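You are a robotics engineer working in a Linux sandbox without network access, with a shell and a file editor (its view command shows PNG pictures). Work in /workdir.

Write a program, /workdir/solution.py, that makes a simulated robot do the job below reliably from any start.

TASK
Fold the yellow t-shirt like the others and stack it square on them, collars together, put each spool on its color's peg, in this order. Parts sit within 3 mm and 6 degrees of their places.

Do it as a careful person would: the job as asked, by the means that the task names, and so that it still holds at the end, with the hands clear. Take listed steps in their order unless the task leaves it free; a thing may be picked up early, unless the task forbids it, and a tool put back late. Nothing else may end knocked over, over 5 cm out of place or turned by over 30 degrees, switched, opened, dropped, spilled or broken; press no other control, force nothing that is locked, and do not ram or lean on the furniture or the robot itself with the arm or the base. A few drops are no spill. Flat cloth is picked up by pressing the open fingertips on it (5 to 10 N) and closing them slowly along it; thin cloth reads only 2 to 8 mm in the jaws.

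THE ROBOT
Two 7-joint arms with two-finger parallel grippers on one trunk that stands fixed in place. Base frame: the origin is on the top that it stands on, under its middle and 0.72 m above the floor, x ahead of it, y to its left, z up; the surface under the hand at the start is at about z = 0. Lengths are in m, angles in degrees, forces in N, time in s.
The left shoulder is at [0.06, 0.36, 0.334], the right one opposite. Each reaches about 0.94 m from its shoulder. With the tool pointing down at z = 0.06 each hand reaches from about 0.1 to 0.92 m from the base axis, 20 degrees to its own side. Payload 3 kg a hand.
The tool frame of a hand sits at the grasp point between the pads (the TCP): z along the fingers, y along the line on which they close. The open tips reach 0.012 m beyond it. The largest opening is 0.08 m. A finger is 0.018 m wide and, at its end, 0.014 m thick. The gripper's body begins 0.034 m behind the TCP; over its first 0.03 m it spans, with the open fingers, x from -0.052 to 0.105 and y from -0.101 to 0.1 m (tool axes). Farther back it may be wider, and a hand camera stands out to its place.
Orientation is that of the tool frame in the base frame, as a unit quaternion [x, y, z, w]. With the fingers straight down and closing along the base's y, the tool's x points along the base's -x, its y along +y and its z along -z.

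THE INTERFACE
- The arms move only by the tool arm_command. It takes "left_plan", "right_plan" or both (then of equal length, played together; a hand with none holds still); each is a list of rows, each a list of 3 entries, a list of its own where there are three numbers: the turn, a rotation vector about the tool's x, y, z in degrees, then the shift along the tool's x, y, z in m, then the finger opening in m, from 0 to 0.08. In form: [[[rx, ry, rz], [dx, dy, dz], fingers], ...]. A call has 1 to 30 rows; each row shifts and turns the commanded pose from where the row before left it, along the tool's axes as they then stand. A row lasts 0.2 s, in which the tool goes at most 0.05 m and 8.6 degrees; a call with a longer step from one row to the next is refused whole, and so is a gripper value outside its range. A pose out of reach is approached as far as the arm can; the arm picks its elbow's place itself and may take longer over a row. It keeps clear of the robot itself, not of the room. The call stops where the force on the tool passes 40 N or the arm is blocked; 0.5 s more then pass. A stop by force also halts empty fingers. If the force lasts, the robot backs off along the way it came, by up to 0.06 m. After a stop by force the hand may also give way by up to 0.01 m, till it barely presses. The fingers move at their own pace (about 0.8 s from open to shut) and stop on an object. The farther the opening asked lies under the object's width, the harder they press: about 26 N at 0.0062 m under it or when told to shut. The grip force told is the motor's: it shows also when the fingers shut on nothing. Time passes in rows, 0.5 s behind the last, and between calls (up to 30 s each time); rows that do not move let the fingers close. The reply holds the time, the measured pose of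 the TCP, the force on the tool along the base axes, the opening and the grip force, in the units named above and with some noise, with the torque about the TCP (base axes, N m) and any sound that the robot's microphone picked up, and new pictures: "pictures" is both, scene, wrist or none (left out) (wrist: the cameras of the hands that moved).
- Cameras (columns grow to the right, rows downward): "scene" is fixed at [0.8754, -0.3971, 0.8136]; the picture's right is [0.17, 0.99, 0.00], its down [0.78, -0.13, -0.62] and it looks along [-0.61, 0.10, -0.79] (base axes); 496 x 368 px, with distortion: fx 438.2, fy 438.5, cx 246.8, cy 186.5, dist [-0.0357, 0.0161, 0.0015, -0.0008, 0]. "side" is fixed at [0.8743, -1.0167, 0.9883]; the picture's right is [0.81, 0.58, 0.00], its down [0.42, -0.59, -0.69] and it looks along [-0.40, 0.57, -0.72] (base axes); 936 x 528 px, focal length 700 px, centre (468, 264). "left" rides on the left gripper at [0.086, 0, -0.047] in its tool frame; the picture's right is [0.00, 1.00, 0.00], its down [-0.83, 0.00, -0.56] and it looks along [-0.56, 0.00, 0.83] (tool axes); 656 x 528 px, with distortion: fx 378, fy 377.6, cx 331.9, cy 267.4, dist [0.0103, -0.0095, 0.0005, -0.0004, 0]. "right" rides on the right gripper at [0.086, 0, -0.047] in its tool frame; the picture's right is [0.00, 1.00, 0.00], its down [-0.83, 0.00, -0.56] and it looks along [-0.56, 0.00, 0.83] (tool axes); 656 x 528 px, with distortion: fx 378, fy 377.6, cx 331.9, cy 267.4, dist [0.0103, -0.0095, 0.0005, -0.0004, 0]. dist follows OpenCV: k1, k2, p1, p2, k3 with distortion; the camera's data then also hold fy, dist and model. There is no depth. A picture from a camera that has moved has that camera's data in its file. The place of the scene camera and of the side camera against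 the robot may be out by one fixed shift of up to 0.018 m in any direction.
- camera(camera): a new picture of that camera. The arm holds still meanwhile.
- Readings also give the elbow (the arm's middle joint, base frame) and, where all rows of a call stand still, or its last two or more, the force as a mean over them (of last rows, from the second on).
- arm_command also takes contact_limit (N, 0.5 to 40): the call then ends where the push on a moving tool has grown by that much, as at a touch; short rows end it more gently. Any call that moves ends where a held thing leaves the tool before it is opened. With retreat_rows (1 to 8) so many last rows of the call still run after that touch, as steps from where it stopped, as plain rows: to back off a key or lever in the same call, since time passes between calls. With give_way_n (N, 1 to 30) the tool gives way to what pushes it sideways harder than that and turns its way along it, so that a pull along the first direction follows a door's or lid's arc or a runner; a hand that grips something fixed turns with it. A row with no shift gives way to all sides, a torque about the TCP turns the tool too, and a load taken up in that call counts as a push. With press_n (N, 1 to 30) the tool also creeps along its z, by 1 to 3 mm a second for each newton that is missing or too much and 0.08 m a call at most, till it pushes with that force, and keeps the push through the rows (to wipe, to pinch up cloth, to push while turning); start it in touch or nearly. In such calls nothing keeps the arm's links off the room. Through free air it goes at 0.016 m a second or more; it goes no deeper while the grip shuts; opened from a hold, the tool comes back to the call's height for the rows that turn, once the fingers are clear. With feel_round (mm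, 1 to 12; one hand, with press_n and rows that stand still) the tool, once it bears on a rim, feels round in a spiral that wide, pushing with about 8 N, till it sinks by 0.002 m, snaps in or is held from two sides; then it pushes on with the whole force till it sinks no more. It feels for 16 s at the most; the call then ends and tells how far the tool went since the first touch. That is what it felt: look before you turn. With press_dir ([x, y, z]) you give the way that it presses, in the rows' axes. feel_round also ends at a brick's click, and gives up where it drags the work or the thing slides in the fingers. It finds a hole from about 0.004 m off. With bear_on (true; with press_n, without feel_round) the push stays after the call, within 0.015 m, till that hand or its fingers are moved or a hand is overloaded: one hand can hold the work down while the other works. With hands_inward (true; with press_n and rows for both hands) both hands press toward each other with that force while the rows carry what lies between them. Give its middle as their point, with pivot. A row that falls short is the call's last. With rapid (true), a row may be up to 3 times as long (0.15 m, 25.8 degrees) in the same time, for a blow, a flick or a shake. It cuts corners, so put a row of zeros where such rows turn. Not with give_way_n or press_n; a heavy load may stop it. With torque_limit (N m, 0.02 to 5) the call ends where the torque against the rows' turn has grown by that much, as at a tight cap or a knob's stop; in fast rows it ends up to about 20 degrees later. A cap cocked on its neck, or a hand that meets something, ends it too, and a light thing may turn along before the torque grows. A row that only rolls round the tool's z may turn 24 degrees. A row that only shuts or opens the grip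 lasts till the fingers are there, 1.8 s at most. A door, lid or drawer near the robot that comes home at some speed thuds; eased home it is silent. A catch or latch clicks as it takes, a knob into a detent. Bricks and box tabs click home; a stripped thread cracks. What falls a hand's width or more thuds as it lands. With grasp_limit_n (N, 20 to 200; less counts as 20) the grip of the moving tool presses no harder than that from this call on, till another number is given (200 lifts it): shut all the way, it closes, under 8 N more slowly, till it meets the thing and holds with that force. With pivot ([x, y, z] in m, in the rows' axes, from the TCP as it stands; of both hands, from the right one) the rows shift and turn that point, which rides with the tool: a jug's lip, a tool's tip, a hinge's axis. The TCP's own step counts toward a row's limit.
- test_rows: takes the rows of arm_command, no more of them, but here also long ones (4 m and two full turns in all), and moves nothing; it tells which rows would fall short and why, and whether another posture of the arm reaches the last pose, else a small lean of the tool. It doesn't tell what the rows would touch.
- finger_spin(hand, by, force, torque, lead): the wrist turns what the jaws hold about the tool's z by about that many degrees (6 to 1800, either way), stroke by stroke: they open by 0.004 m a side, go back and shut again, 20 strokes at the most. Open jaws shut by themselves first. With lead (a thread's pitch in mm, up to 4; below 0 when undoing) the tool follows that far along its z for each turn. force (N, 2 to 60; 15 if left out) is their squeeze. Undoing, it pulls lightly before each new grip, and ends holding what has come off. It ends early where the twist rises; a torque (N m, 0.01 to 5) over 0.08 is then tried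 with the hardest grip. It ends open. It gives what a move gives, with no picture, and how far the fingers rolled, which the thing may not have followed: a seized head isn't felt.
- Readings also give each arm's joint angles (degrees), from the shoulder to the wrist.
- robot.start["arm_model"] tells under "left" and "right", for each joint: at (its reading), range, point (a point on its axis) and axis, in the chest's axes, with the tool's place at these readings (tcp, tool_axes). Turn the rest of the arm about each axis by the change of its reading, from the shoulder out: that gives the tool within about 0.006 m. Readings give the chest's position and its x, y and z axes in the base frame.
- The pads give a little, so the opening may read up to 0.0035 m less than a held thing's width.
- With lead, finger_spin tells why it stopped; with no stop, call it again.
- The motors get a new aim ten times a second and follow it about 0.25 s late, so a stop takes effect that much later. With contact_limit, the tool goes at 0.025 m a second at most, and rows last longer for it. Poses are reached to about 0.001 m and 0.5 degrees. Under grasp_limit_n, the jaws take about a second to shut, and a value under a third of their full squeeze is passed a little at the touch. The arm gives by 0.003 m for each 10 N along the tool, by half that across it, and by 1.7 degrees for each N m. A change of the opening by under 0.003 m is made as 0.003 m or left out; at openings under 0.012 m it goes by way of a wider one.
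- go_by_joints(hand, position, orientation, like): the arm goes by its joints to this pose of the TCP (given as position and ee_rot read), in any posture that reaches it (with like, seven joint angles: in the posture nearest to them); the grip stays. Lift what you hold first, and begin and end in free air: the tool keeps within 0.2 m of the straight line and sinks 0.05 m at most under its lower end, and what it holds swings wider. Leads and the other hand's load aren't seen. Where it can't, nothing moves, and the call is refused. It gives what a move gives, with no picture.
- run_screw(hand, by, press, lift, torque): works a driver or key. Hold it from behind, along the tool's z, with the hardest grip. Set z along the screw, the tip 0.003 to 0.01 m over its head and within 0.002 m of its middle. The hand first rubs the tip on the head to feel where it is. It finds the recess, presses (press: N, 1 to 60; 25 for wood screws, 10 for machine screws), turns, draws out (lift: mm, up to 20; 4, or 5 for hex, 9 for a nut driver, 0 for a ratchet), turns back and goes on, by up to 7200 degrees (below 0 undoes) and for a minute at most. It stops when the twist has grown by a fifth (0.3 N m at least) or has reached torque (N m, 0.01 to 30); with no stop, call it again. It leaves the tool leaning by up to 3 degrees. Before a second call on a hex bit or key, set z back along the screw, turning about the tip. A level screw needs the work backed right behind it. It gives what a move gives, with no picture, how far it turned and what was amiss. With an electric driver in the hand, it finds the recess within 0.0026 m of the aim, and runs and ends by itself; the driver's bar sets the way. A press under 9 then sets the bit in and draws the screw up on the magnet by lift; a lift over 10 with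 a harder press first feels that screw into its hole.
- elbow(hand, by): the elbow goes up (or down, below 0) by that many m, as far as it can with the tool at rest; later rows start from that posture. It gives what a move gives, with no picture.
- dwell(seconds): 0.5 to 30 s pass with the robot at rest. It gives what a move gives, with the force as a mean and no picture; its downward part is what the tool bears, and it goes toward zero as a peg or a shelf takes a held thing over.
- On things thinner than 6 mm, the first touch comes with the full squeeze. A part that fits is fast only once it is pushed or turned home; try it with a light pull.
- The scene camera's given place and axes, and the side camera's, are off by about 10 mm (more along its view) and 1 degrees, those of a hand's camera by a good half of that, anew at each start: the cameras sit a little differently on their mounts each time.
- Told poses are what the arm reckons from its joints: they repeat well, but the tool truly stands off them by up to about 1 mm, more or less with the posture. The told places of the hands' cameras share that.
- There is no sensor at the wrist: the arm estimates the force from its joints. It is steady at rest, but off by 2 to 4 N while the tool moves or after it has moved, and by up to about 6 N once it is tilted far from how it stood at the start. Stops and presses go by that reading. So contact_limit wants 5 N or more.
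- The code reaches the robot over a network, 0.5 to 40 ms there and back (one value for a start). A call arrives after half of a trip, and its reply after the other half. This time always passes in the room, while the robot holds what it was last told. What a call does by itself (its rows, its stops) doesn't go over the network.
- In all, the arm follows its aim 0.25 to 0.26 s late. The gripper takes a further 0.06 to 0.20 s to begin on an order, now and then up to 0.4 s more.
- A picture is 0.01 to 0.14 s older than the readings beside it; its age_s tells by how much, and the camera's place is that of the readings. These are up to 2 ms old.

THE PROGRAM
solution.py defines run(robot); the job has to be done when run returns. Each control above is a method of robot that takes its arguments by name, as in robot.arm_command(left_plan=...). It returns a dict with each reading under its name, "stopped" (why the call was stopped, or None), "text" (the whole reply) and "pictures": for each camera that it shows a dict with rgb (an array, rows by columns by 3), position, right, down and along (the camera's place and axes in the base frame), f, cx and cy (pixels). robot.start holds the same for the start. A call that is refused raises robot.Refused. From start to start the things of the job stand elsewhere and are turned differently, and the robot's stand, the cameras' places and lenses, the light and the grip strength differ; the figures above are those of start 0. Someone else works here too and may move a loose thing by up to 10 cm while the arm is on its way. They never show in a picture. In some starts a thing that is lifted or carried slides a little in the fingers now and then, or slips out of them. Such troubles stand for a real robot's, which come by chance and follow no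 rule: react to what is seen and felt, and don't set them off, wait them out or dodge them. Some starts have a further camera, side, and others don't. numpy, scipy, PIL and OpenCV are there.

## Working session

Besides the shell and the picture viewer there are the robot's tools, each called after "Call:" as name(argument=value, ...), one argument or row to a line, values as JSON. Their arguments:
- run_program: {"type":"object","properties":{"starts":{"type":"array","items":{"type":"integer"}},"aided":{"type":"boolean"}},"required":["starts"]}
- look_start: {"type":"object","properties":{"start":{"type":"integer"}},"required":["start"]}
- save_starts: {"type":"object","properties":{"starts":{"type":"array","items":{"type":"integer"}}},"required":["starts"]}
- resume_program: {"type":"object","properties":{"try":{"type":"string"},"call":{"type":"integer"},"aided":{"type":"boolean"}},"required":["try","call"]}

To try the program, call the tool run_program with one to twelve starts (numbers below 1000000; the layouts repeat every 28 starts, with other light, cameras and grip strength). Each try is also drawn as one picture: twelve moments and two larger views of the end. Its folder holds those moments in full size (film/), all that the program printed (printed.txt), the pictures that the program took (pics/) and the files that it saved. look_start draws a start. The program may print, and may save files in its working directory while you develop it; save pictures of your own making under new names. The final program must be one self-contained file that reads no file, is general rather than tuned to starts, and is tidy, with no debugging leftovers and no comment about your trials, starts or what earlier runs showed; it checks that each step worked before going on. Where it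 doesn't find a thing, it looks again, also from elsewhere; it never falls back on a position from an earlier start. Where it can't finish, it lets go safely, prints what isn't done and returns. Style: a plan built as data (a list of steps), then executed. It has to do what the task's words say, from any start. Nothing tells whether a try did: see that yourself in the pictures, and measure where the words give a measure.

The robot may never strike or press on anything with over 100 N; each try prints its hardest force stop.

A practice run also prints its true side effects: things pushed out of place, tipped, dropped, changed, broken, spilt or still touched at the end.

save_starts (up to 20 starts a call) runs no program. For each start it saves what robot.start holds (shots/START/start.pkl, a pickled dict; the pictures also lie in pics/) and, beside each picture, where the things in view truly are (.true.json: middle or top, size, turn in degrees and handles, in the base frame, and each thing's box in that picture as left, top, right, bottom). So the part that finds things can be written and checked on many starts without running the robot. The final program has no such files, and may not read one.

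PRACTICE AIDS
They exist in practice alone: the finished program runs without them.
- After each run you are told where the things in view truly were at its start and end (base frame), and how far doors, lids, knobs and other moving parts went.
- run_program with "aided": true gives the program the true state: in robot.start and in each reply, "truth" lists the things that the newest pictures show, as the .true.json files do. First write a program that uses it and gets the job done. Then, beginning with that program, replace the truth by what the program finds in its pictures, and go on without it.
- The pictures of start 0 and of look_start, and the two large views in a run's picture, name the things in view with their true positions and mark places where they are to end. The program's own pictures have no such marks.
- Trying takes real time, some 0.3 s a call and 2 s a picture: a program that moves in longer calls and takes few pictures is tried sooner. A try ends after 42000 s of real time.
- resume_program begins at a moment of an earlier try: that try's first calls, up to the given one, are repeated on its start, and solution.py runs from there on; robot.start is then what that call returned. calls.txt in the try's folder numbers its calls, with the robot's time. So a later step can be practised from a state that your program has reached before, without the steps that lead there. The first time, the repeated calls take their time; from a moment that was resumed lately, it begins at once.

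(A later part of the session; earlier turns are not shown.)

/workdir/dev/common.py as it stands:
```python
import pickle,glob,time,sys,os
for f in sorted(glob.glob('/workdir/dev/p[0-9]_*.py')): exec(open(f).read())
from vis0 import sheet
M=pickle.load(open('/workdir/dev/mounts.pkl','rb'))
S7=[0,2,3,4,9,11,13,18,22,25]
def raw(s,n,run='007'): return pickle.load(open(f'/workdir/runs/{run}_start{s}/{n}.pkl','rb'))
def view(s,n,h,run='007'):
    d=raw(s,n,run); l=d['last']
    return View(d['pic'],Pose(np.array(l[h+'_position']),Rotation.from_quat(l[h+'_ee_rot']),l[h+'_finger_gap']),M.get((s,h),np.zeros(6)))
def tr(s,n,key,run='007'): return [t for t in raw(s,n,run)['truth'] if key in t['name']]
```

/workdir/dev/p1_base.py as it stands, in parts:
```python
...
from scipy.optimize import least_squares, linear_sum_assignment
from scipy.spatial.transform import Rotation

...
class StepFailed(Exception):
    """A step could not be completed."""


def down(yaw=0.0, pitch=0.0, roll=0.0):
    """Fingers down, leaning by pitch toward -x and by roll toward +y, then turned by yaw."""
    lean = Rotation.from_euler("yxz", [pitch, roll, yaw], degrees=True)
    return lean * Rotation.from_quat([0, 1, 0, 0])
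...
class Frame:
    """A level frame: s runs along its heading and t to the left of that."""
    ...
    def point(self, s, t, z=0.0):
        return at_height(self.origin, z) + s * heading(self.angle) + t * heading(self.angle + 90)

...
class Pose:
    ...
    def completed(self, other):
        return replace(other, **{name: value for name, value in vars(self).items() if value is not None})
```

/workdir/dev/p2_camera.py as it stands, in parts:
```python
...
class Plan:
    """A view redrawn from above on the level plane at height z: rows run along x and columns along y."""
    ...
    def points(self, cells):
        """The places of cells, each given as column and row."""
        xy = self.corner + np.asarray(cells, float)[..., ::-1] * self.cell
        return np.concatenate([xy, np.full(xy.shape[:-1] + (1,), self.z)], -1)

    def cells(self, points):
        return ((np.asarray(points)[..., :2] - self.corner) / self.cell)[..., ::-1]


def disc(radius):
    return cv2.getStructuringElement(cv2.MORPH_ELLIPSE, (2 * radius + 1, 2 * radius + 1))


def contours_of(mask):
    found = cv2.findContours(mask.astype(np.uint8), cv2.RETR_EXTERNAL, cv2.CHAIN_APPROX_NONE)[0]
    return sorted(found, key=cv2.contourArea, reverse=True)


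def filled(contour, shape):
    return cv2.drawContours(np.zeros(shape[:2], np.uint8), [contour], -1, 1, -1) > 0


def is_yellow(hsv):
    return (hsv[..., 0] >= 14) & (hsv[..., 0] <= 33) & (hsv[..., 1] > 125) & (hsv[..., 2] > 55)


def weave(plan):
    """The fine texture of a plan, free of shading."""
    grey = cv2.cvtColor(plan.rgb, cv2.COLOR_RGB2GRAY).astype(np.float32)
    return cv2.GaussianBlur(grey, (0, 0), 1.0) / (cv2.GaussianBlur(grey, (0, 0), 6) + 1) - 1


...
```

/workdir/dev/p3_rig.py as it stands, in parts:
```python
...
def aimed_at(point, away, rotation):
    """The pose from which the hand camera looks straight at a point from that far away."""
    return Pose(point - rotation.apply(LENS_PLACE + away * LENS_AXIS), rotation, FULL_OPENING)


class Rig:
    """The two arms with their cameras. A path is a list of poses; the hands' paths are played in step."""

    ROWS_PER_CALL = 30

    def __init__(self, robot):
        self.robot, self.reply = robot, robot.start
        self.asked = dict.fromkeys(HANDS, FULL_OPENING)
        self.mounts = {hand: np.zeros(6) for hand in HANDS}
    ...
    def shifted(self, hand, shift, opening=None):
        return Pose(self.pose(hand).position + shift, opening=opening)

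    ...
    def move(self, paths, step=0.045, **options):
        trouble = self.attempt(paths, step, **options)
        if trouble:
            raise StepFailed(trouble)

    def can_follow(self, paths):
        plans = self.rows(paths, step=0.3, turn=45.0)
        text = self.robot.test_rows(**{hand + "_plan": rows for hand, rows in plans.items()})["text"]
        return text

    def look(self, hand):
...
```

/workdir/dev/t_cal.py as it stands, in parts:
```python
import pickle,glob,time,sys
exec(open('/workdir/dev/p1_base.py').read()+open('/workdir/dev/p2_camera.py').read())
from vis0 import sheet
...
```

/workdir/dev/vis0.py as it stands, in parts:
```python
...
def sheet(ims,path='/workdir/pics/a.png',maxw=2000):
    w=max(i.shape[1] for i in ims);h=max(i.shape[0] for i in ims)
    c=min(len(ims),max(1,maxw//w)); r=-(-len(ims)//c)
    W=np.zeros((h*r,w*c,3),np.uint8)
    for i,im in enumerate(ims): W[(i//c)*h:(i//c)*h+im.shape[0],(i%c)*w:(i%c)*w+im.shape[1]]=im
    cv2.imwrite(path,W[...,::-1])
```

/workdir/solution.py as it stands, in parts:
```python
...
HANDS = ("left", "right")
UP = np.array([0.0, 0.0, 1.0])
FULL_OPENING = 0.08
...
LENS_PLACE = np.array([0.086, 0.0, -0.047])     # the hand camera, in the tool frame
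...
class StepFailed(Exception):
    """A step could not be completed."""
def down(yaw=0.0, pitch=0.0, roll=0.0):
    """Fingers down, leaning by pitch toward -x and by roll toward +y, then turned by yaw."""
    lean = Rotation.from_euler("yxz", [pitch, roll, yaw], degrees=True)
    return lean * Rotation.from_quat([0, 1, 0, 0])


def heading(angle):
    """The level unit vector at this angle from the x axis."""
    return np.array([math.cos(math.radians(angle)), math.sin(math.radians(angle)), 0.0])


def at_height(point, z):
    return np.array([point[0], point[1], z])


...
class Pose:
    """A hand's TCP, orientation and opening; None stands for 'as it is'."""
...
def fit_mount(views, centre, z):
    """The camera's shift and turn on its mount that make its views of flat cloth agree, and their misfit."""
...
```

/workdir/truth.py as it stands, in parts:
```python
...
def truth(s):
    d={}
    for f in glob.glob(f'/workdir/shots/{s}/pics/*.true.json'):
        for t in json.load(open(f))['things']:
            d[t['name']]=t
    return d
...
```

View /workdir/pics/a.png

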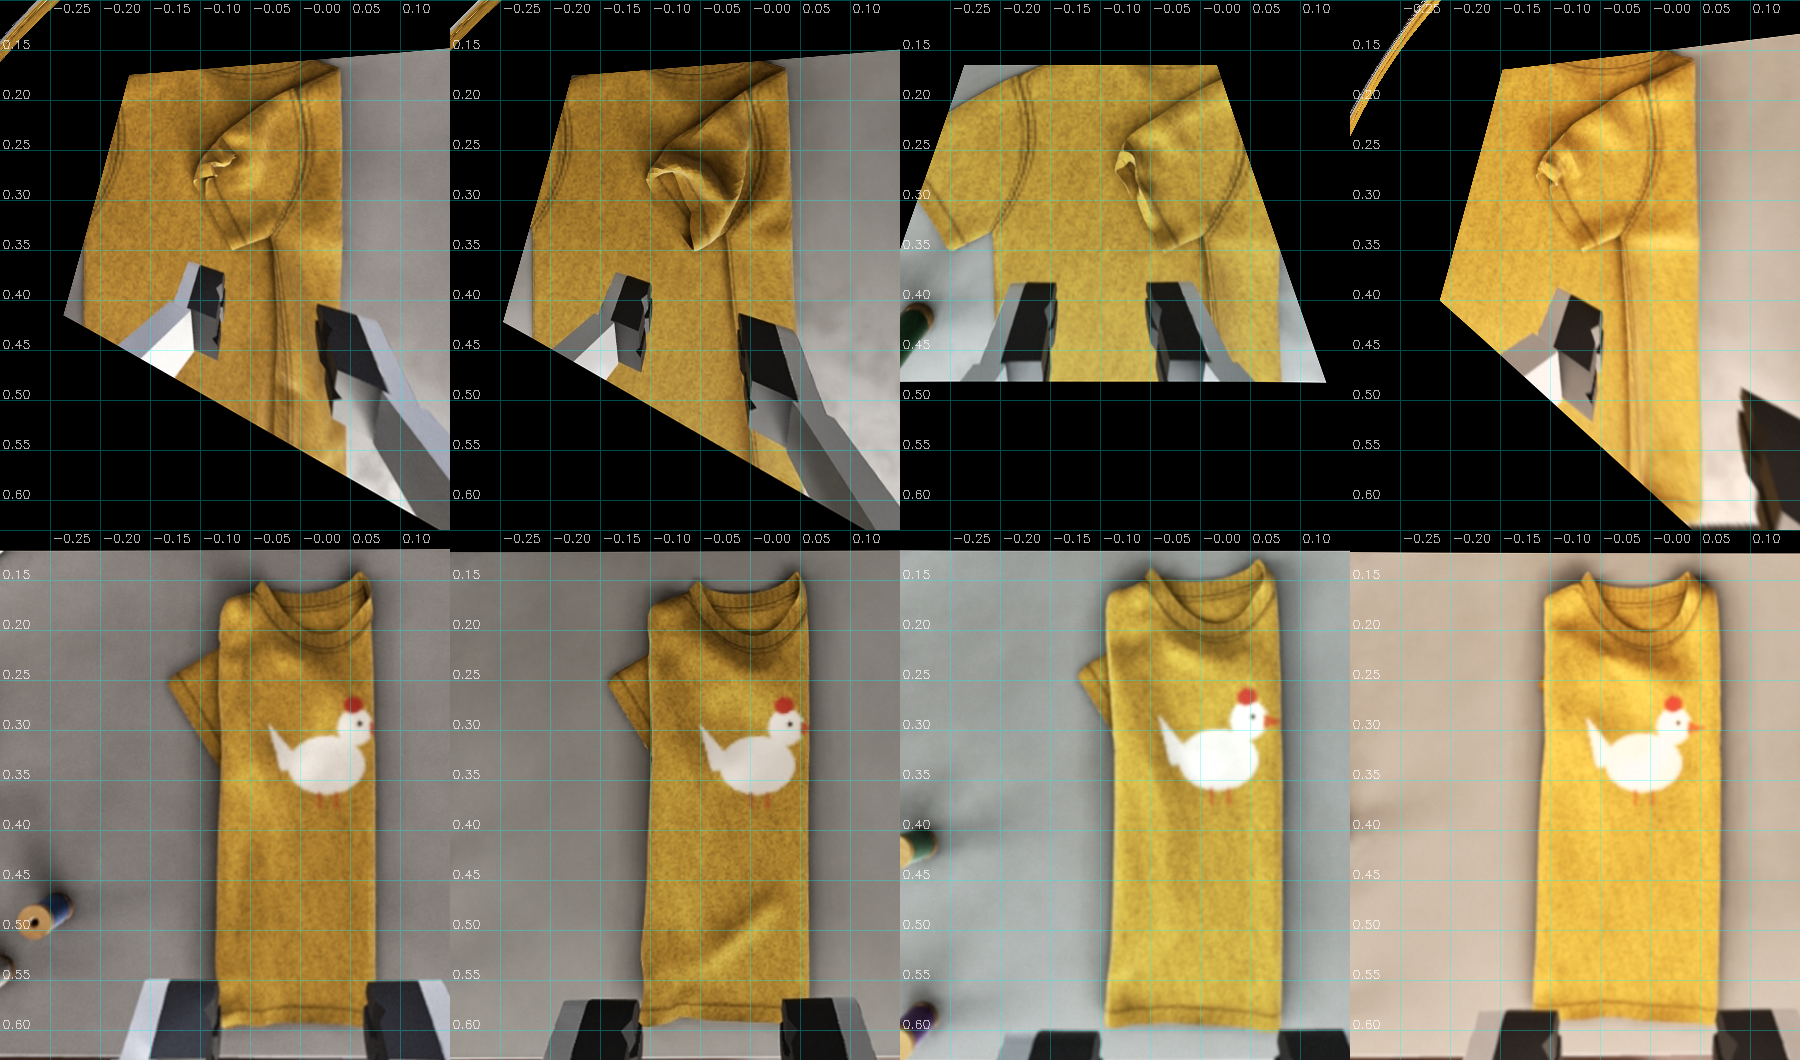

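```bash
cd /workdir/dev; cat > p4_cloth.py <<'E'


# ---------------------------------------------------------------- finding the shirts

class Outline:
    """The outline of the largest patch of a mask on a plan."""

    def __init__(self, plan, mask):
        patches = contours_of(cv2.morphologyEx((mask & plan.seen).astype(np.uint8), cv2.MORPH_OPEN, disc(2)))
        if not patches or cv2.contourArea(patches[0]) * plan.cell ** 2 < 0.004:
            raise NotSeen("no garment is in view")
        self.plan, self.mask = plan, filled(patches[0], mask.shape)
        self.area = self.mask.sum() * plan.cell ** 2
        self.edge = plan.points(patches[0][:, 0])
        self.centre = plan.points(np.argwhere(self.mask).mean(axis=0)[::-1])
        in_sight = cv2.erode(plan.seen.astype(np.uint8), disc(3), borderValue=0)
        self.cut = in_sight[patches[0][:, 0, 1], patches[0][:, 0, 0]] == 0

    def whole(self):
        if self.cut.sum() > 12:
            raise NotSeen("a garment is partly out of view")
        return self

    def mirror_frame(self, angles):
        """The frame on the outline's centre whose heading is its best axis of symmetry."""
        tree = KDTree(self.edge[:, :2])

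        def lopsidedness(angle):
            frame = Frame(self.centre, angle)
            s, t = frame.local(self.edge[::3]).T
            return np.minimum(tree.query(frame.point(s[:, None], -t[:, None])[:, :2])[0], 0.01).mean()

        return Frame(self.centre, min(angles, key=lopsidedness))

    def bounds(self, frame):
        """The least and the greatest s and t."""
        local = frame.local(self.edge)
        return local.min(axis=0), local.max(axis=0)

    def across(self, frame, s):
        """The t of the right and of the left edge at s."""
        local = frame.local(self.edge)
        t = local[np.abs(local[:, 0] - s) < 0.002, 1]
        if len(t) < 2:
            raise NotSeen("a garment is shorter than expected")
        return t.min(), t.max()


def yellow_outline(view, centre, z=CLOTH_HEIGHT, size=(0.7, 0.8)):
    plan = Plan(view, centre, size, z)
    return Outline(plan, is_yellow(plan.hsv))


@dataclass
class Shirt:
    """The shirt as it lay spread out; s runs from the collar to the hem."""
    frame: Frame
    length: float
    half_width: float
    sleeve_s: float
    sleeve_reach: float


def find_shirt(view, centre):
    outline = yellow_outline(view, centre).whole()
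    frame = outline.mirror_frame(np.arange(-45, 45, 0.25))
    (collar, right), (hem, left) = outline.bounds(frame)
    frame = Frame(frame.point(collar, (left + right) / 2), frame.angle)
    local = frame.local(outline.edge)
    shirt = Shirt(frame, hem - collar, np.ptp(outline.across(frame, 0.85 * (hem - collar))) / 2,
                  local[local[:, 1].argmax(), 0], (left - right) / 2)
    if shirt.sleeve_s > shirt.length / 2 or shirt.sleeve_reach < 1.2 * shirt.half_width:
        raise NotSeen("no shirt lies spread out with its collar toward the robot")
    return shirt


@dataclass
class Pile:
    """The top shirt of the pile; s runs from its middle away from the collar."""
    frame: Frame
    length: float
    width: float
    height: float


def pile_outline(view, centre, z):
    """The outline of the patch of one colour, other than yellow, that is shaped like a folded shirt."""
    plan = Plan(view, centre, (0.6, 0.6), z)
    coloured = plan.seen & (plan.hsv[..., 1] > 75) & (plan.hsv[..., 2] > 20) & ~is_yellow(plan.hsv)
    hue = plan.hsv[..., 0].astype(int)
    for band in np.argsort(-np.bincount(hue[coloured] // 10, minlength=18))[:4]:
        mask = coloured & (np.abs((hue - 10 * band + 85) % 180 - 90) < 16)
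        patches = contours_of(cv2.morphologyEx(mask.astype(np.uint8), cv2.MORPH_OPEN, disc(2)))
        if patches:
            hull = cv2.convexHull(patches[0])
            narrow, long = sorted(np.array(cv2.minAreaRect(hull)[1]) * plan.cell)
            if 0.12 < narrow and long < 0.34 and cv2.contourArea(hull) * plan.cell ** 2 > 0.85 * narrow * long:
                return Outline(plan, filled(hull, mask.shape))
    raise NotSeen("no pile is in view")


def level_of(first, second, centre):
    """The height at which two views of the cloth round a point agree best."""
    def agreement(z):
        a, b = (weave(Plan(view, centre, (0.14, 0.14), z)) for view in (first, second))
        return np.corrcoef(a.ravel(), b.ravel())[0, 1]

    return max(np.arange(0.01, 0.12, 0.002), key=agreement)


def find_pile(view, centre, height):
    outline = pile_outline(view, centre, height - 0.004).whole()
    frame = outline.mirror_frame(np.arange(-90, 90, 0.5))
    low, high = outline.bounds(frame)
    frame = Frame(frame.point(*(low + high) / 2), frame.angle)
    s, t = frame.local(outline.plan.points(np.argwhere(outline.mask)[:, ::-1])).T
    brightness = outline.plan.hsv[..., 2][outline.mask]
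    if brightness[s < -0.05].mean() > brightness[s > 0.05].mean():     # the collar makes its end the darker one
        frame.angle += 180
    return Pile(frame, *(high - low), height)
E
python - <<'E'
p='/workdir/dev/p1_base.py'; s=open(p).read()
s=s.replace("from scipy.spatial.transform","from scipy.spatial import KDTree\nfrom scipy.spatial.transform")
s=s.replace('''    """A step could not be completed."""
''','''    """A step could not be completed."""


class NotSeen(StepFailed):
    """A picture does not show what was looked for."""
''')
s=s.replace('''0.83])
''','''0.83])
CLOTH_HEIGHT = 0.004                            # the upper face of cloth that lies on the table
''',1)
open(p,'w').write(s)
E
cat > t_a.py <<'E'
from common import *
for s in S7:
    t0=time.time()
    sh=find_shirt(view(s,'cl0','left'),(0.38,-0.05))
    t=tr(s,'pile0','blue t-')[0]
    v0,v1=view(s,'pile0','left'),view(s,'pile1','left')
    o=pile_outline(v0,(0.4,0.28),0.04)
    h=level_of(v0,view(s,'cl0','left'),o.centre); h2=level_of(v0,v1,o.centre)
    print(s,sh.frame.origin.round(4),sh.frame.angle,np.round([sh.length,sh.half_width,sh.sleeve_s,sh.sleeve_reach],4),round(h,3),round(h2,3))
    for v in (v0,v1):
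        try:
            p=find_pile(v,o.centre,0.042); print('     ',(p.frame.origin-t['centre'])[:2].round(4),p.frame.angle+90-t['yaw'],round(p.length,3),round(p.width,3))
        except NotSeen as e: print('    ',e)
    print('   %.1fs'%(time.time()-t0))
E
python t_a.py
```

```text
0 [ 0.1395 -0.156   0.    ] 0.5 [0.4469 0.164  0.1108 0.257 ] 0.036 0.032
      [-0.0015 -0.0001] 1.0 0.217 0.181
      [0.0007 0.    ] 1.5 0.216 0.179
   1.6s
2 [ 0.1392 -0.1055  0.    ] 0.25 [0.4484 0.165  0.1109 0.258 ] 0.034 0.034
      [0.0005 0.0001] 0.5 0.217 0.18
      [0.0018 0.0001] 0.5 0.216 0.179
   1.5s
3 [ 0.1388 -0.056   0.    ] 0.25 [0.4489 0.1655 0.1104 0.2585] 0.034 0.036
      [ 0.0021 -0.0005] 1.0 0.217 0.179
      [ 0.0022 -0.0001] 1.0 0.215 0.179
   1.5s
4 [ 0.1398 -0.0535  0.    ] -0.25 [0.4463 0.1645 0.1131 0.257 ] 0.034 0.034
      [0.0006 0.0002] 0.0 0.218 0.18
      [0.0019 0.0012] 0.0 0.216 0.179
   1.3s
9 [ 0.1394 -0.057   0.    ] 0.5 [0.4489 0.1655 0.1108 0.258 ] 0.036 0.034
      [ 0.0019 -0.001 ] 1.0 0.217 0.178
      [ 0.002  -0.0006] 0.5 0.216 0.178
   1.7s
11 [ 0.14   -0.0545  0.    ] 0.0 [0.448  0.165  0.115  0.2575] 0.036 0.038
      [ 0.0035 -0.0006] 1.0 0.216 0.178
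      [ 0.0027 -0.0005] 0.5 0.215 0.178
   1.6s
13 [ 0.139 -0.154  0.   ] 0.0 [0.448 0.165 0.113 0.258] 0.01 0.024
     no pile is in view
     no pile is in view
   1.3s
18 [ 0.14   -0.1555  0.    ] 0.0 [0.447  0.165  0.114  0.2575] 0.01 0.096
     no pile is in view
     no pile is in view
   1.2s
22 [ 0.1382 -0.055   0.    ] 0.25 [0.4501 0.1655 0.1109 0.2585] 0.034 0.036
      [ 0.0015 -0.0003] 0.5 0.217 0.179
      [0.002  0.0002] 0.5 0.216 0.179
   1.4s
25 [ 0.139  -0.1555  0.    ] 0.0 [0.447  0.165  0.114  0.2575] 0.01 0.012
     no pile is in view
     no pile is in view
   1.2s
numpy/lib/_function_base_impl.py:3065: RuntimeWarning: invalid value encountered in divide
  c /= stddev[:, None]
numpy/lib/_function_base_impl.py:3066: RuntimeWarning: invalid value encountered in divide
  c /= stddev[None, :]
```

```bash
cd /workdir/dev; cat > t_b.py <<'E'
from common import *
ims=[]
for s in (13,18,25):
    v0=view(s,'pile0','left'); o=pile_outline(v0,(0.4,0.28),0.04); print(o.centre,o.area,o.cut.sum())
    im=o.plan.rgb.copy(); c=o.plan.cells(o.edge).round().astype(int); im[c[:,1],c[:,0]]=(255,0,0); ims.append(im)
sheet(ims)
E
python t_b.py
```

```text
[0.46597705 0.50820997 0.04      ] 0.036123999999999996 450
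[0.48389597 0.50801081 0.04      ] 0.030617 407
[0.48562912 0.50849837 0.04      ] 0.032215 398
```

View /workdir/pics/a.png

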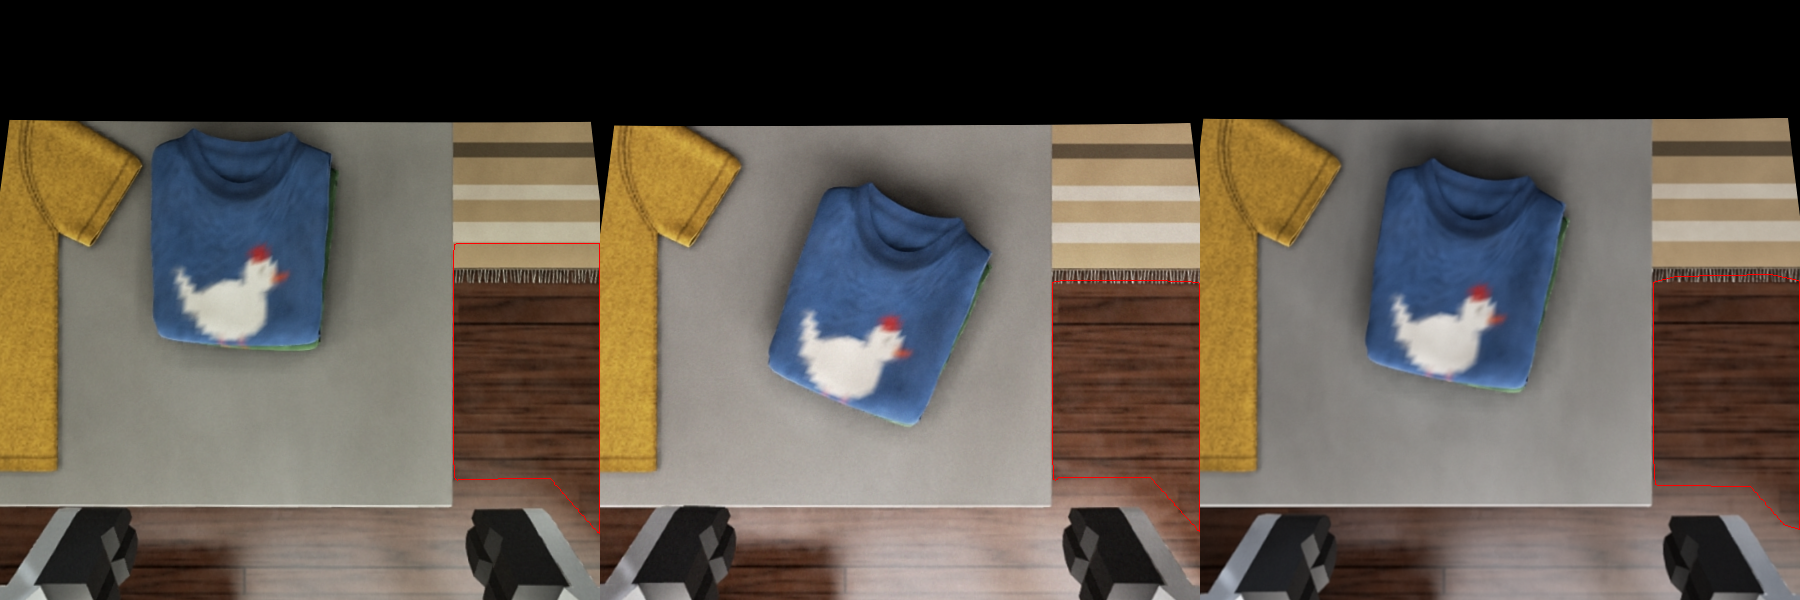

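```bash
cd /workdir/dev; python - <<'E'
p='p4_cloth.py'; s=open(p).read()
s=s.replace('''                return Outline(plan, filled(hull, mask.shape))
''','''                outline = Outline(plan, filled(hull, mask.shape))
                if not outline.cut:
                    return outline
''')
s=s.replace('''        self.cut = in_sight[patches[0][:, 0, 1], patches[0][:, 0, 0]] == 0

    def whole(self):
        if self.cut.sum() > 12:''','''        self.cut = (in_sight[patches[0][:, 0, 1], patches[0][:, 0, 0]] == 0).sum() > 25

    def whole(self):
        if self.cut:''')
s=s.replace("pile_outline(view, centre, height - 0.004).whole()","pile_outline(view, centre, height)")
open(p,'w').write(s)
E
sed -i 's/0.042); print/h2); print/' t_a.py; python t_a.py 2>&1 | tail -22; cat > t_b.py <<'E'
from common import *
sys.path.insert(0,'..'); from truth import truth
for s in range(28):
    d=truth(s); yc=d['yellow t-shirt']['centre'][1]
    out=[]
    for n in ('folded blue t-shirt','folded green t-shirt'):
      if n in d:
        t=d[n]; F=Frame(np.array(t['centre']),t['yaw']-90)
        l=np.abs(F.local(np.array([0.275,yc+0.241])))-[0.1145,0.0945]
        out.append(round(float(np.linalg.norm(np.maximum(l,0))),3))
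    print(s,yc,out,t['centre'][:2] if out else '',t['yaw'] if out else '')
E
python t_b.py
```

```text
      [ 0.0016 -0.0002] 1.0 0.219 0.18
   1.7s
11 [ 0.14   -0.0545  0.    ] 0.0 [0.448  0.165  0.115  0.2575] 0.036 0.038
      [ 0.0035 -0.0006] 1.0 0.216 0.178
      [ 0.0027 -0.0005] 0.5 0.215 0.178
   1.9s
13 [ 0.139 -0.154  0.   ] 0.0 [0.448 0.165 0.113 0.258] 0.036 0.036
      [0.0028 0.0005] 0.5 0.217 0.181
      [0.0021 0.0001] 1.0 0.216 0.179
   1.9s
18 [ 0.14   -0.1555  0.    ] 0.0 [0.447  0.165  0.114  0.2575] 0.036 0.034
      [ 0.0011 -0.0013] 1.0 0.22 0.182
      [ 0.0014 -0.0016] 1.0 0.219 0.181
   1.7s
22 [ 0.1382 -0.055   0.    ] 0.25 [0.4501 0.1655 0.1109 0.2585] 0.034 0.036
      [0.0012 0.0002] 0.5 0.218 0.18
      [0.0018 0.0003] 0.5 0.217 0.18
   1.8s
25 [ 0.139  -0.1555  0.    ] 0.0 [0.447  0.165  0.114  0.2575] 0.036 0.034
      [ 0.0013 -0.0007] 1.0 0.22 0.183
      [ 0.001  -0.0012] 1.0 0.22 0.182
   1.9s
0 -0.155 [0.109, 0.107] [0.446, 0.264] 109.0
1 -0.055 []  
2 -0.105 [0.087] [0.431, 0.284] 113.0
3 -0.055 []  
4 -0.055 []  
5 -0.055 [0.077] [0.467, 0.276] 90.0
6 -0.055 []  
7 -0.055 []  
8 -0.055 [0.09, 0.085] [0.468, 0.289] 94.0
9 -0.055 []  
10 -0.055 []  
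11 -0.055 []  
12 -0.055 []  
13 -0.155 []  
14 -0.055 []  
15 -0.155 [0.102] [0.46, 0.248] 101.0
16 -0.055 []  
17 -0.055 []  
18 -0.155 []  
19 -0.155 []  
20 -0.055 []  
21 -0.155 []  
22 -0.055 []  
23 -0.155 []  
24 -0.055 []  
25 -0.155 []  
26 -0.055 []  
27 -0.055 []  
```

```bash
cd /workdir/dev; python - <<'E'
p='p3_rig.py'; s=open(p).read()
s=s.replace('''        text = self.robot.test_rows(**{hand + "_plan": rows for hand, rows in plans.items()})["text"]
        return text
''','''        reply = self.robot.test_rows(**{hand + "_plan": rows for hand, rows in plans.items()})
        return "fall short" not in reply["text"]
''')
s=s.replace('''class Rig:''','''def overlooking(point, height, yaw=0.0):
    """The pose that holds the hand camera that high over a point, with the fingers out of the way."""
    rotation = down(yaw, 25)
    return Pose(at_height(point, height) - rotation.apply(LENS_PLACE), rotation, FULL_OPENING)


class Rig:''')
s+='''
    def search(self, hand, poses, find):
        """Look from one pose after another till find makes something of the view."""
        for pose in poses:
            self.attempt({hand: [pose]})
            try:
                return find(self.look(hand))
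            except NotSeen as error:
                missing = error
        raise missing


def lookouts(point, height):
    """Poses to look at a point from: straight over it first, then from higher up and from round about."""
    shifts = [(0, 0, 0), (0.03, 0, 0.08), (0.04, 0.1, 0.08), (0.04, -0.1, 0.08), (0.12, 0, 0.05)]
    return [overlooking(point + shift, height + shift[2]) for shift in np.array(shifts)]
'''
open(p,'w').write(s)
E
cat > p5_fold.py <<'E'


# ---------------------------------------------------------------- folding

REST = {"left": Pose(np.array([0.45, 0.30, 0.30]), down(0, 20), FULL_OPENING),
        "right": Pose(np.array([0.47, -0.50, 0.30]), down(0, 20), FULL_OPENING)}
SIDES = {"left": 1, "right": -1}
PRESS = 7.0                 # N on the cloth while it is pinched up
BITE = 0.028                # how much of an edge goes into the jaws
LANDING_HEIGHT = 0.04       # a fold is let go this high, so that the hand's body stays over the spools
LANDING_ROLL = 20.0
STRIP_SHIFT = 0.045         # the strip is made this far left of the shirt's middle, away from the spools
NEAR_PITCH = {"left": 12.0, "right": 0.0}       # the left hand works at the collar, close to its own shoulder


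@dataclass
class Job:
    """What is known of the scene."""
    rig: Rig
    middle: np.ndarray = None
    shirt: Shirt = None
    pile: Pile = None
    outline: Outline = None

    def cloth(self):
        """The yellow shirt's outline on the table; it is looked at anew after each touch."""
        if self.outline is None:
            self.rig.move({"right": [REST["right"]]})
            self.outline = self.rig.search("left", lookouts(self.middle, 0.53),
                                           lambda view: yellow_outline(view, self.middle).whole())
        return self.outline

    def half_strip(self):
        return self.pile.width / 2 + 0.004


def locate_shirt(job):
    ahead = np.array([0.365, -0.08, 0.0])
    job.rig.move({"right": [REST["right"]]})
    job.middle = job.rig.search("left", lookouts(ahead, 0.53), lambda view: yellow_outline(view, ahead).centre)


def learn_mount(job, hand):
    """Work out how the hand's camera sits on its mount, from views of the spread shirt."""
    rig, spot = job.rig, job.middle + [0.035, 0, 0]
    rig.move({other: [REST[other]] for other in HANDS if other != hand})
    views = []
    for yaw, pitch, away in ((0, 25, 0.45), (35, 20, 0.27), (0, 0, 0.24), (-80, 15, 0.25)):
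        rig.attempt({hand: [aimed_at(spot, away, down(yaw * SIDES[hand], pitch))]})
        views.append(rig.look(hand))
    mount, misfit = fit_mount(views, spot, CLOTH_HEIGHT)
    rig.move({hand: [REST[hand]]})
    if misfit > 0.0006:
        raise StepFailed("the views of the shirt do not agree")
    rig.mounts[hand] = mount


def measure_pile(job):
    rig, beside = job.rig, job.middle + [0.03, 0.38, 0]
    centre = rig.search("left", lookouts(beside, 0.45), lambda view: pile_outline(view, beside, 0.04).centre)
    first = rig.look("left")
    job.pile = rig.search("left", lookouts(centre + [0.02, 0, 0], 0.34),
                          lambda view: find_pile(view, centre, level_of(first, view, centre)))


def measure_shirt(job):
    job.shirt = job.rig.search("left", lookouts(job.middle, 0.53), lambda view: find_shirt(view, job.middle))
    job.middle = job.shirt.frame.point(job.shirt.length / 2, 0)


def check_hold(rig, hands):
    empty = [hand for hand in hands if rig.pose(hand).opening < 0.001]
    if empty:
        raise StepFailed(f"the {empty[0]} hand has no cloth")


def pinch(job, holds, slide):
    """Press the open fingertips on the cloth at the holds and shut them, sliding by that much meanwhile."""
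    rig, job.outline = job.rig, None
    rig.move({hand: [replace(hold, position=hold.position + 0.07 * UP), hold] for hand, hold in holds.items()})
    rig.move({hand: [Pose()] * 5 for hand in holds}, press_n=PRESS)
    shares = np.linspace(0, 1, 6)[1:]
    rig.attempt({hand: [rig.shifted(hand, share * slide + 1e-5 * UP, hold.opening + share * (0.012 - hold.opening))
                        for share in shares] for hand, hold in holds.items()}, press_n=PRESS)
    rig.move({hand: [rig.shifted(hand, 0.003 * UP), Pose(opening=0.0), Pose(), Pose()] for hand in holds})
    check_hold(rig, holds)


def pinch_left_edge(job, edges):
    """Pinch the shirt's left edge at each hand's (s, t); returns the t at which each hand then holds it."""
    frame, opening, holds, held = job.shirt.frame, 0.042, {}, {}
    for hand, (s, t) in edges.items():
        off_pile = np.abs(job.pile.frame.local(frame.point(s, t))) - [job.pile.length / 2, job.pile.width / 2]
        room = np.linalg.norm(np.maximum(off_pile, 0)) - 0.032
        held[hand] = t + min(opening - BITE, room) - opening
        holds[hand] = tip_at(frame.point(s, held[hand] + opening / 2, 0.007), down(frame.angle, NEAR_PITCH[hand]), opening)
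    pinch(job, holds, -(opening - 0.012) / 2 * heading(frame.angle + 90))
    return {hand: frame.local(job.rig.pose(hand).position)[1] for hand in holds}


@dataclass
class Swing:
    """One hand's part in a fold: it holds the cloth at s, that far from the fold's line at t."""
    s: float
    line: float
    radius: float


def swing_paths(frame, swings, stages):
    """Paths through stages of: way out and height (both in radii), added pitch, and roll."""
    return {hand: [tip_at(frame.point(swing.s, swing.line + out * swing.radius, max(up * swing.radius, LANDING_HEIGHT)),
                          down(frame.angle, NEAR_PITCH[hand] * steep, roll)) for out, up, steep, roll in stages]
            for hand, swing in swings.items()}


RISE = [(0.55, 0.6, 1, 0), (0, 0.95, 1, 0)]
DRAG = [(0.52, 0.85, 2.2, 0), (0, 0.95, 1.5, -12)]
FALL = [(-0.6, 0.6, 1, LANDING_ROLL / 2), (-0.9, 0, 1, LANDING_ROLL)]


def release(rig, hands, onward):
    """Let the cloth go, and draw the fingers on and out from under it."""
    check_hold(rig, hands)
    rig.move({hand: [Pose(opening=0.03), rig.shifted(hand, onward + 0.01 * UP), rig.shifted(hand, onward + 0.07 * UP)]
              for hand in hands}, step=0.025)


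def land(job, swings):
    """Bring the held edge down to the right of the fold's line, let it go and take the hands away."""
    rig, frame = job.rig, job.shirt.frame
    rig.move(swing_paths(frame, swings, FALL), step=0.025)
    release(rig, swings, -0.035 * heading(frame.angle + 90))
    rig.move({hand: [Pose(at_height(rig.pose(hand).position, 0.15), down(0, NEAR_PITCH[hand]))] for hand in swings})


def loose_edges(job):
    """Where the left edge still lies beyond the first fold's line: (s, t) by the hand that takes it."""
    shirt, outline = job.shirt, job.cloth()
    stations = {"left": shirt.sleeve_s + 0.022, "right": shirt.length - 0.023}
    edges = {hand: (s, outline.across(shirt.frame, s)[1]) for hand, s in stations.items()}
    return {hand: (s, t) for hand, (s, t) in edges.items() if t > job.half_strip() + 0.03}


def fold_side_in(job):
    edges = loose_edges(job)
    if edges:
        held, line = pinch_left_edge(job, edges), job.half_strip()
        swings = {hand: Swing(s, line, max(held[hand] - line, 0.02)) for hand, (s, _) in edges.items()}
        job.rig.move(swing_paths(job.shirt.frame, swings, RISE), step=0.025)
        check_hold(job.rig, swings)
        land(job, swings)
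    if loose_edges(job):
        raise StepFailed("the left side is not folded in")


def right_edges(job, outlines):
    """The t of the right sleeve's tip (by the left hand's outline) and of the right side near the hem."""
    shirt = job.shirt
    sleeve = shirt.frame.local(outlines["left"].edge)
    return {"left": sleeve[sleeve[:, 0] < shirt.length / 2, 1].min(),
            "right": outlines["right"].across(shirt.frame, shirt.length - 0.04)[0]}


def turn_over(job):
    """Lift the folded left edge, draw the shirt to the left and lay it face up on its right side."""
    rig, shirt, frame, outline = job.rig, job.shirt, job.shirt.frame, job.cloth()
    stations = {"left": 0.07, "right": shirt.length - 0.033}
    flaps = {"left": shirt.sleeve_reach - job.half_strip(), "right": shirt.half_width - job.half_strip()}
    before = right_edges(job, dict.fromkeys(HANDS, outline))
    held = pinch_left_edge(job, {hand: (s, outline.across(frame, s)[1]) for hand, s in stations.items()})
    swings = {hand: Swing(s, STRIP_SHIFT + job.half_strip(), held[hand] - before[hand] - flaps[hand])
              for hand, s in stations.items()}
    rig.move({hand: [rig.shifted(hand, 0.04 * UP)] + path for hand, path in swing_paths(frame, swings, DRAG).items()},
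             step=0.03)
    check_hold(rig, HANDS)
    after = right_edges(job, {hand: yellow_outline(rig.look(hand), job.middle) for hand in HANDS})
    print("   drag", {h: (round(before[h], 3), round(after[h], 3), round(swings[h].line, 3), round(after[h] + flaps[h], 3), round(swings[h].radius, 3)) for h in HANDS})  # DEV
    for hand, swing in swings.items():
        swing.line = after[hand] + flaps[hand]
    land(job, swings)


def strip_frame(job):
    """The frame along the middle of the folded strip, from its collar end, and the strip's length."""
    outline, frame = job.cloth(), job.shirt.frame
    (collar, _), (hem, _) = outline.bounds(frame)
    near, far = (frame.point(s, np.mean(outline.across(frame, s))) for s in (collar + 0.05, hem - 0.04))
    frame = Frame(near, math.degrees(math.atan2(far[1] - near[1], far[0] - near[0])))
    (collar, _), (hem, _) = outline.bounds(frame)
    return Frame(frame.point(collar, 0), frame.angle), hem - collar


def crosswise(frame, hand, out, back=0.0):
    """The jaws close along the frame's heading; the wrist leans outward, and the fingers back toward the collar."""
    return down(frame.angle - 90 * SIDES[hand], -out, -back * SIDES[hand])


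def laying_paths(job, spread, hang, back, right_out, right_back):
    """Paths that touch the hanging ends down at the pile's collar end and lay the fold at its other end."""
    pile = job.pile
    near, far, top = -pile.length / 2, pile.length / 2, pile.height
    stages = [(near, top + hang + 0.015, 0), (near + 0.005, top + hang - 0.025, 0),
              (-0.005, top + 0.55 * hang, 0.5), (far - 0.025, top + 0.025, 1)]
    leans = {"left": (5, 0), "right": (right_out, right_back)}
    return {hand: [tip_at(pile.frame.point(s, SIDES[hand] * spread, z),
                          crosswise(pile.frame, hand, out, back + share * (last - back))) for s, z, share in stages]
            for hand, (out, last) in leans.items()}


def stack(job):
    """Lift the strip by its middle and lay it, folded in half, on the pile."""
    rig = job.rig
    frame, length = strip_frame(job)
    hang, spread = length / 2 + 0.006, job.half_strip() - 0.027
    rig.move({hand: [tip_at(frame.point(hang, side * 0.2, 0.17), crosswise(frame, hand, 8))] for hand, side in SIDES.items()})
    pinch(job, {hand: tip_at(frame.point(hang, side * spread, 0.012), crosswise(frame, hand, 8), 0.05)
                for hand, side in SIDES.items()}, np.zeros(3))
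    rig.move({hand: [rig.shifted(hand, 0.03 * UP)] for hand in HANDS}, step=0.02)
    check_hold(rig, HANDS)
    rig.move({hand: [tip_at(frame.point(hang, side * spread, job.pile.height + hang + 0.015), crosswise(frame, hand, 10))]
              for hand, side in SIDES.items()}, step=0.03)
    for back, right_lean in itertools.product((35, 50, 20), ((30, 0), (40, -15), (45, -30))):
        paths = laying_paths(job, spread, hang, back, *right_lean)
        onward = 0.02 * heading(job.pile.frame.angle)
        if rig.can_follow({hand: path + [Pose(path[-1].position + 1.5 * onward + 0.08 * UP)] for hand, path in paths.items()}):
            break
    else:
        raise StepFailed("the pile is out of reach")
    print("   lean", back, right_lean)  # DEV
    rig.move({hand: path[:1] for hand, path in paths.items()}, step=0.03)
    check_hold(rig, HANDS)
    rig.move({hand: path[1:] for hand, path in paths.items()}, step=0.025)
    release(rig, HANDS, onward)
    rig.move({hand: [tip_at(job.pile.frame.point(0.03, side * 0.18, 0.22), down(-45 * side, 0))] for hand, side in SIDES.items()})


def check_stack(job):
    pile = job.pile
    job.rig.move({"right": [REST["right"]]})
    outline = job.rig.search("left", lookouts(pile.frame.origin + [0.02, 0, 0], 0.36),
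                             lambda view: yellow_outline(view, pile.frame.origin, pile.height + 0.012, (0.5, 0.5)).whole())
    low, high = outline.bounds(pile.frame)
    half = np.array([pile.length, pile.width]) / 2
    print("   packet", (low + half).round(3), (high - half).round(3), [np.round(outline.across(pile.frame, s), 3) for s in (-0.07, 0.07)])  # DEV
    if max(np.abs(low + half).max(), np.abs(high - half).max()) > 0.025:
        raise StepFailed("the folded shirt is not square on the pile")
E
cat > e7.py <<'E'
def run(robot):
    job = Job(Rig(robot))
    locate_shirt(job); learn_mount(job, "left"); measure_pile(job); measure_shirt(job)
    def say(t): print(t, "t=%.0f" % job.rig.reply["clock"])
    for _ in range(2):
        try:
            fold_side_in(job); break
        except StepFailed as e:
            print(e); job.rig.move({h: [Pose(opening=0.04), job.rig.shifted(h, 0.1 * UP)] for h in HANDS})
    o, f = job.cloth(), job.shirt.frame
    print("   side", [np.round(o.across(f, s), 3) for s in (0.07, 0.25, 0.415)])
    turn_over(job)
    o = job.cloth(); f, L = strip_frame(job)
    print("   strip", f.origin.round(3), round(f.angle, 1), round(L, 3), [np.round(o.across(f, s), 3) for s in (0.05, 0.112, 0.27, 0.41)])
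    stack(job); check_stack(job); say("done")
E
cat > dbg.py <<'E'

import pickle
_look, _attempt, _n = Rig.look, Rig.attempt, [0]
def look(self, hand):
    v = _look(self, hand)
    pickle.dump(dict(pic=v.picture, hand=(v.hand.position, v.hand.rotation.as_quat(), v.hand.opening), mount=self.mounts[hand], clock=self.reply["clock"], truth=self.reply.get("truth")), open("v%03d%s.pkl" % (_n[0], hand[0]), "wb"))
    _n[0] += 1
    return v
def attempt(self, paths, step=0.045, **options):
    why = _attempt(self, paths, step, **options)
    with open("log.txt", "a") as f:
        f.write("t=%.1f v%d %s %s | " % (self.reply["clock"], _n[0], options, why) + " ".join("%s %s F=%s gap=%.4f g=%.0f" % (h[0], self.pose(h).position.round(4), np.round(self.reply[h + "_ft_force"], 1), self.pose(h).opening, self.reply[h + "_grip_force"]) for h in paths) + "\n")
        if why: f.write(self.reply["text"] + "\n")
    if why and not options.get("contact_limit"): print("  ! t=%.0f" % self.reply["clock"], why[:90], [l[:170] for l in self.reply["text"].split("\n") if "out of reach" in l])
    return why
Rig.look, Rig.attempt = look, attempt
E
cat > dry.py <<'E'

# dry run: nothing is touched; the cloth's outlines are made up
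_tip = tip_at
def tip_at(point, rotation, opening=None): return _tip(at_height(point, max(point[2], 0.03) + 0.0), rotation, opening)
def check_hold(rig, hands): pass
def pinch(job, holds, slide):
    job.rig.move({hand: [replace(hold, position=hold.position + 0.07 * UP), hold] for hand, hold in holds.items()})
    job.rig.move({hand: [job.rig.shifted(hand, slide, 0.0)] for hand in holds})
class Fake:
    def __init__(s, frame, pts):
        pts = np.array(pts + pts[:1]); k = np.linspace(0, len(pts) - 1, 6000)
        st = np.column_stack([np.interp(k, np.arange(len(pts)), pts[:, i]) for i in (0, 1)])
        s.edge = frame.point(st[:, :1], st[:, 1:])
    bounds, across = Outline.bounds, Outline.across
def run(robot):
    job = Job(Rig(robot)); rig = job.rig
    locate_shirt(job); learn_mount(job, "left"); learn_mount(job, "right"); measure_pile(job); measure_shirt(job)
    f = job.shirt.frame
    def again(pts):
        job.outline = None; job.cloth(); job.outline = Fake(f, pts)
    try: fold_side_in(job)
    except StepFailed as e: print(e) if "folded" not in str(e) else 0
    again([(0, 0.093), (0.448, 0.093), (0.448, -0.165), (0.19, -0.165), (0.112, -0.258), (0, -0.05)])
    global yellow_outline
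    real = yellow_outline
    d = 0.045 + 0.186 - 0.01
    yellow_outline = lambda *a: Fake(f, [(0, 0.3), (0.448, 0.3), (0.448, d - 0.165), (0.19, d - 0.165), (0.112, d - 0.258), (0, d - 0.05)])
    turn_over(job)
    yellow_outline = real
    again([(0, 0.128), (0.448, 0.128), (0.448, -0.058), (0, -0.058)])
    global laying_paths
    lp = laying_paths
    def laying_paths(job, *a):
        p = lp(job, *a)
        for h in p: p[h][-1].position[2] += 0.01
        return p
    stack(job)
    rig.move({"right": [REST["right"]]}); rig.move({"left": lookouts(job.pile.frame.origin + [0.02, 0, 0], 0.36)[:1]})
    print("done", rig.reply["clock"])
E
cat > /workdir/mk.sh <<'E'
#!/bin/bash
# mk.sh extra... : parts + dev extras -> solution.py
cd /workdir/dev; cat p[1-7]_*.py "$@" > ../solution.py; python -m py_compile ../solution.py
E
chmod +x /workdir/mk.sh; /workdir/mk.sh dbg.py dry.py
```

```text
(no output)
```

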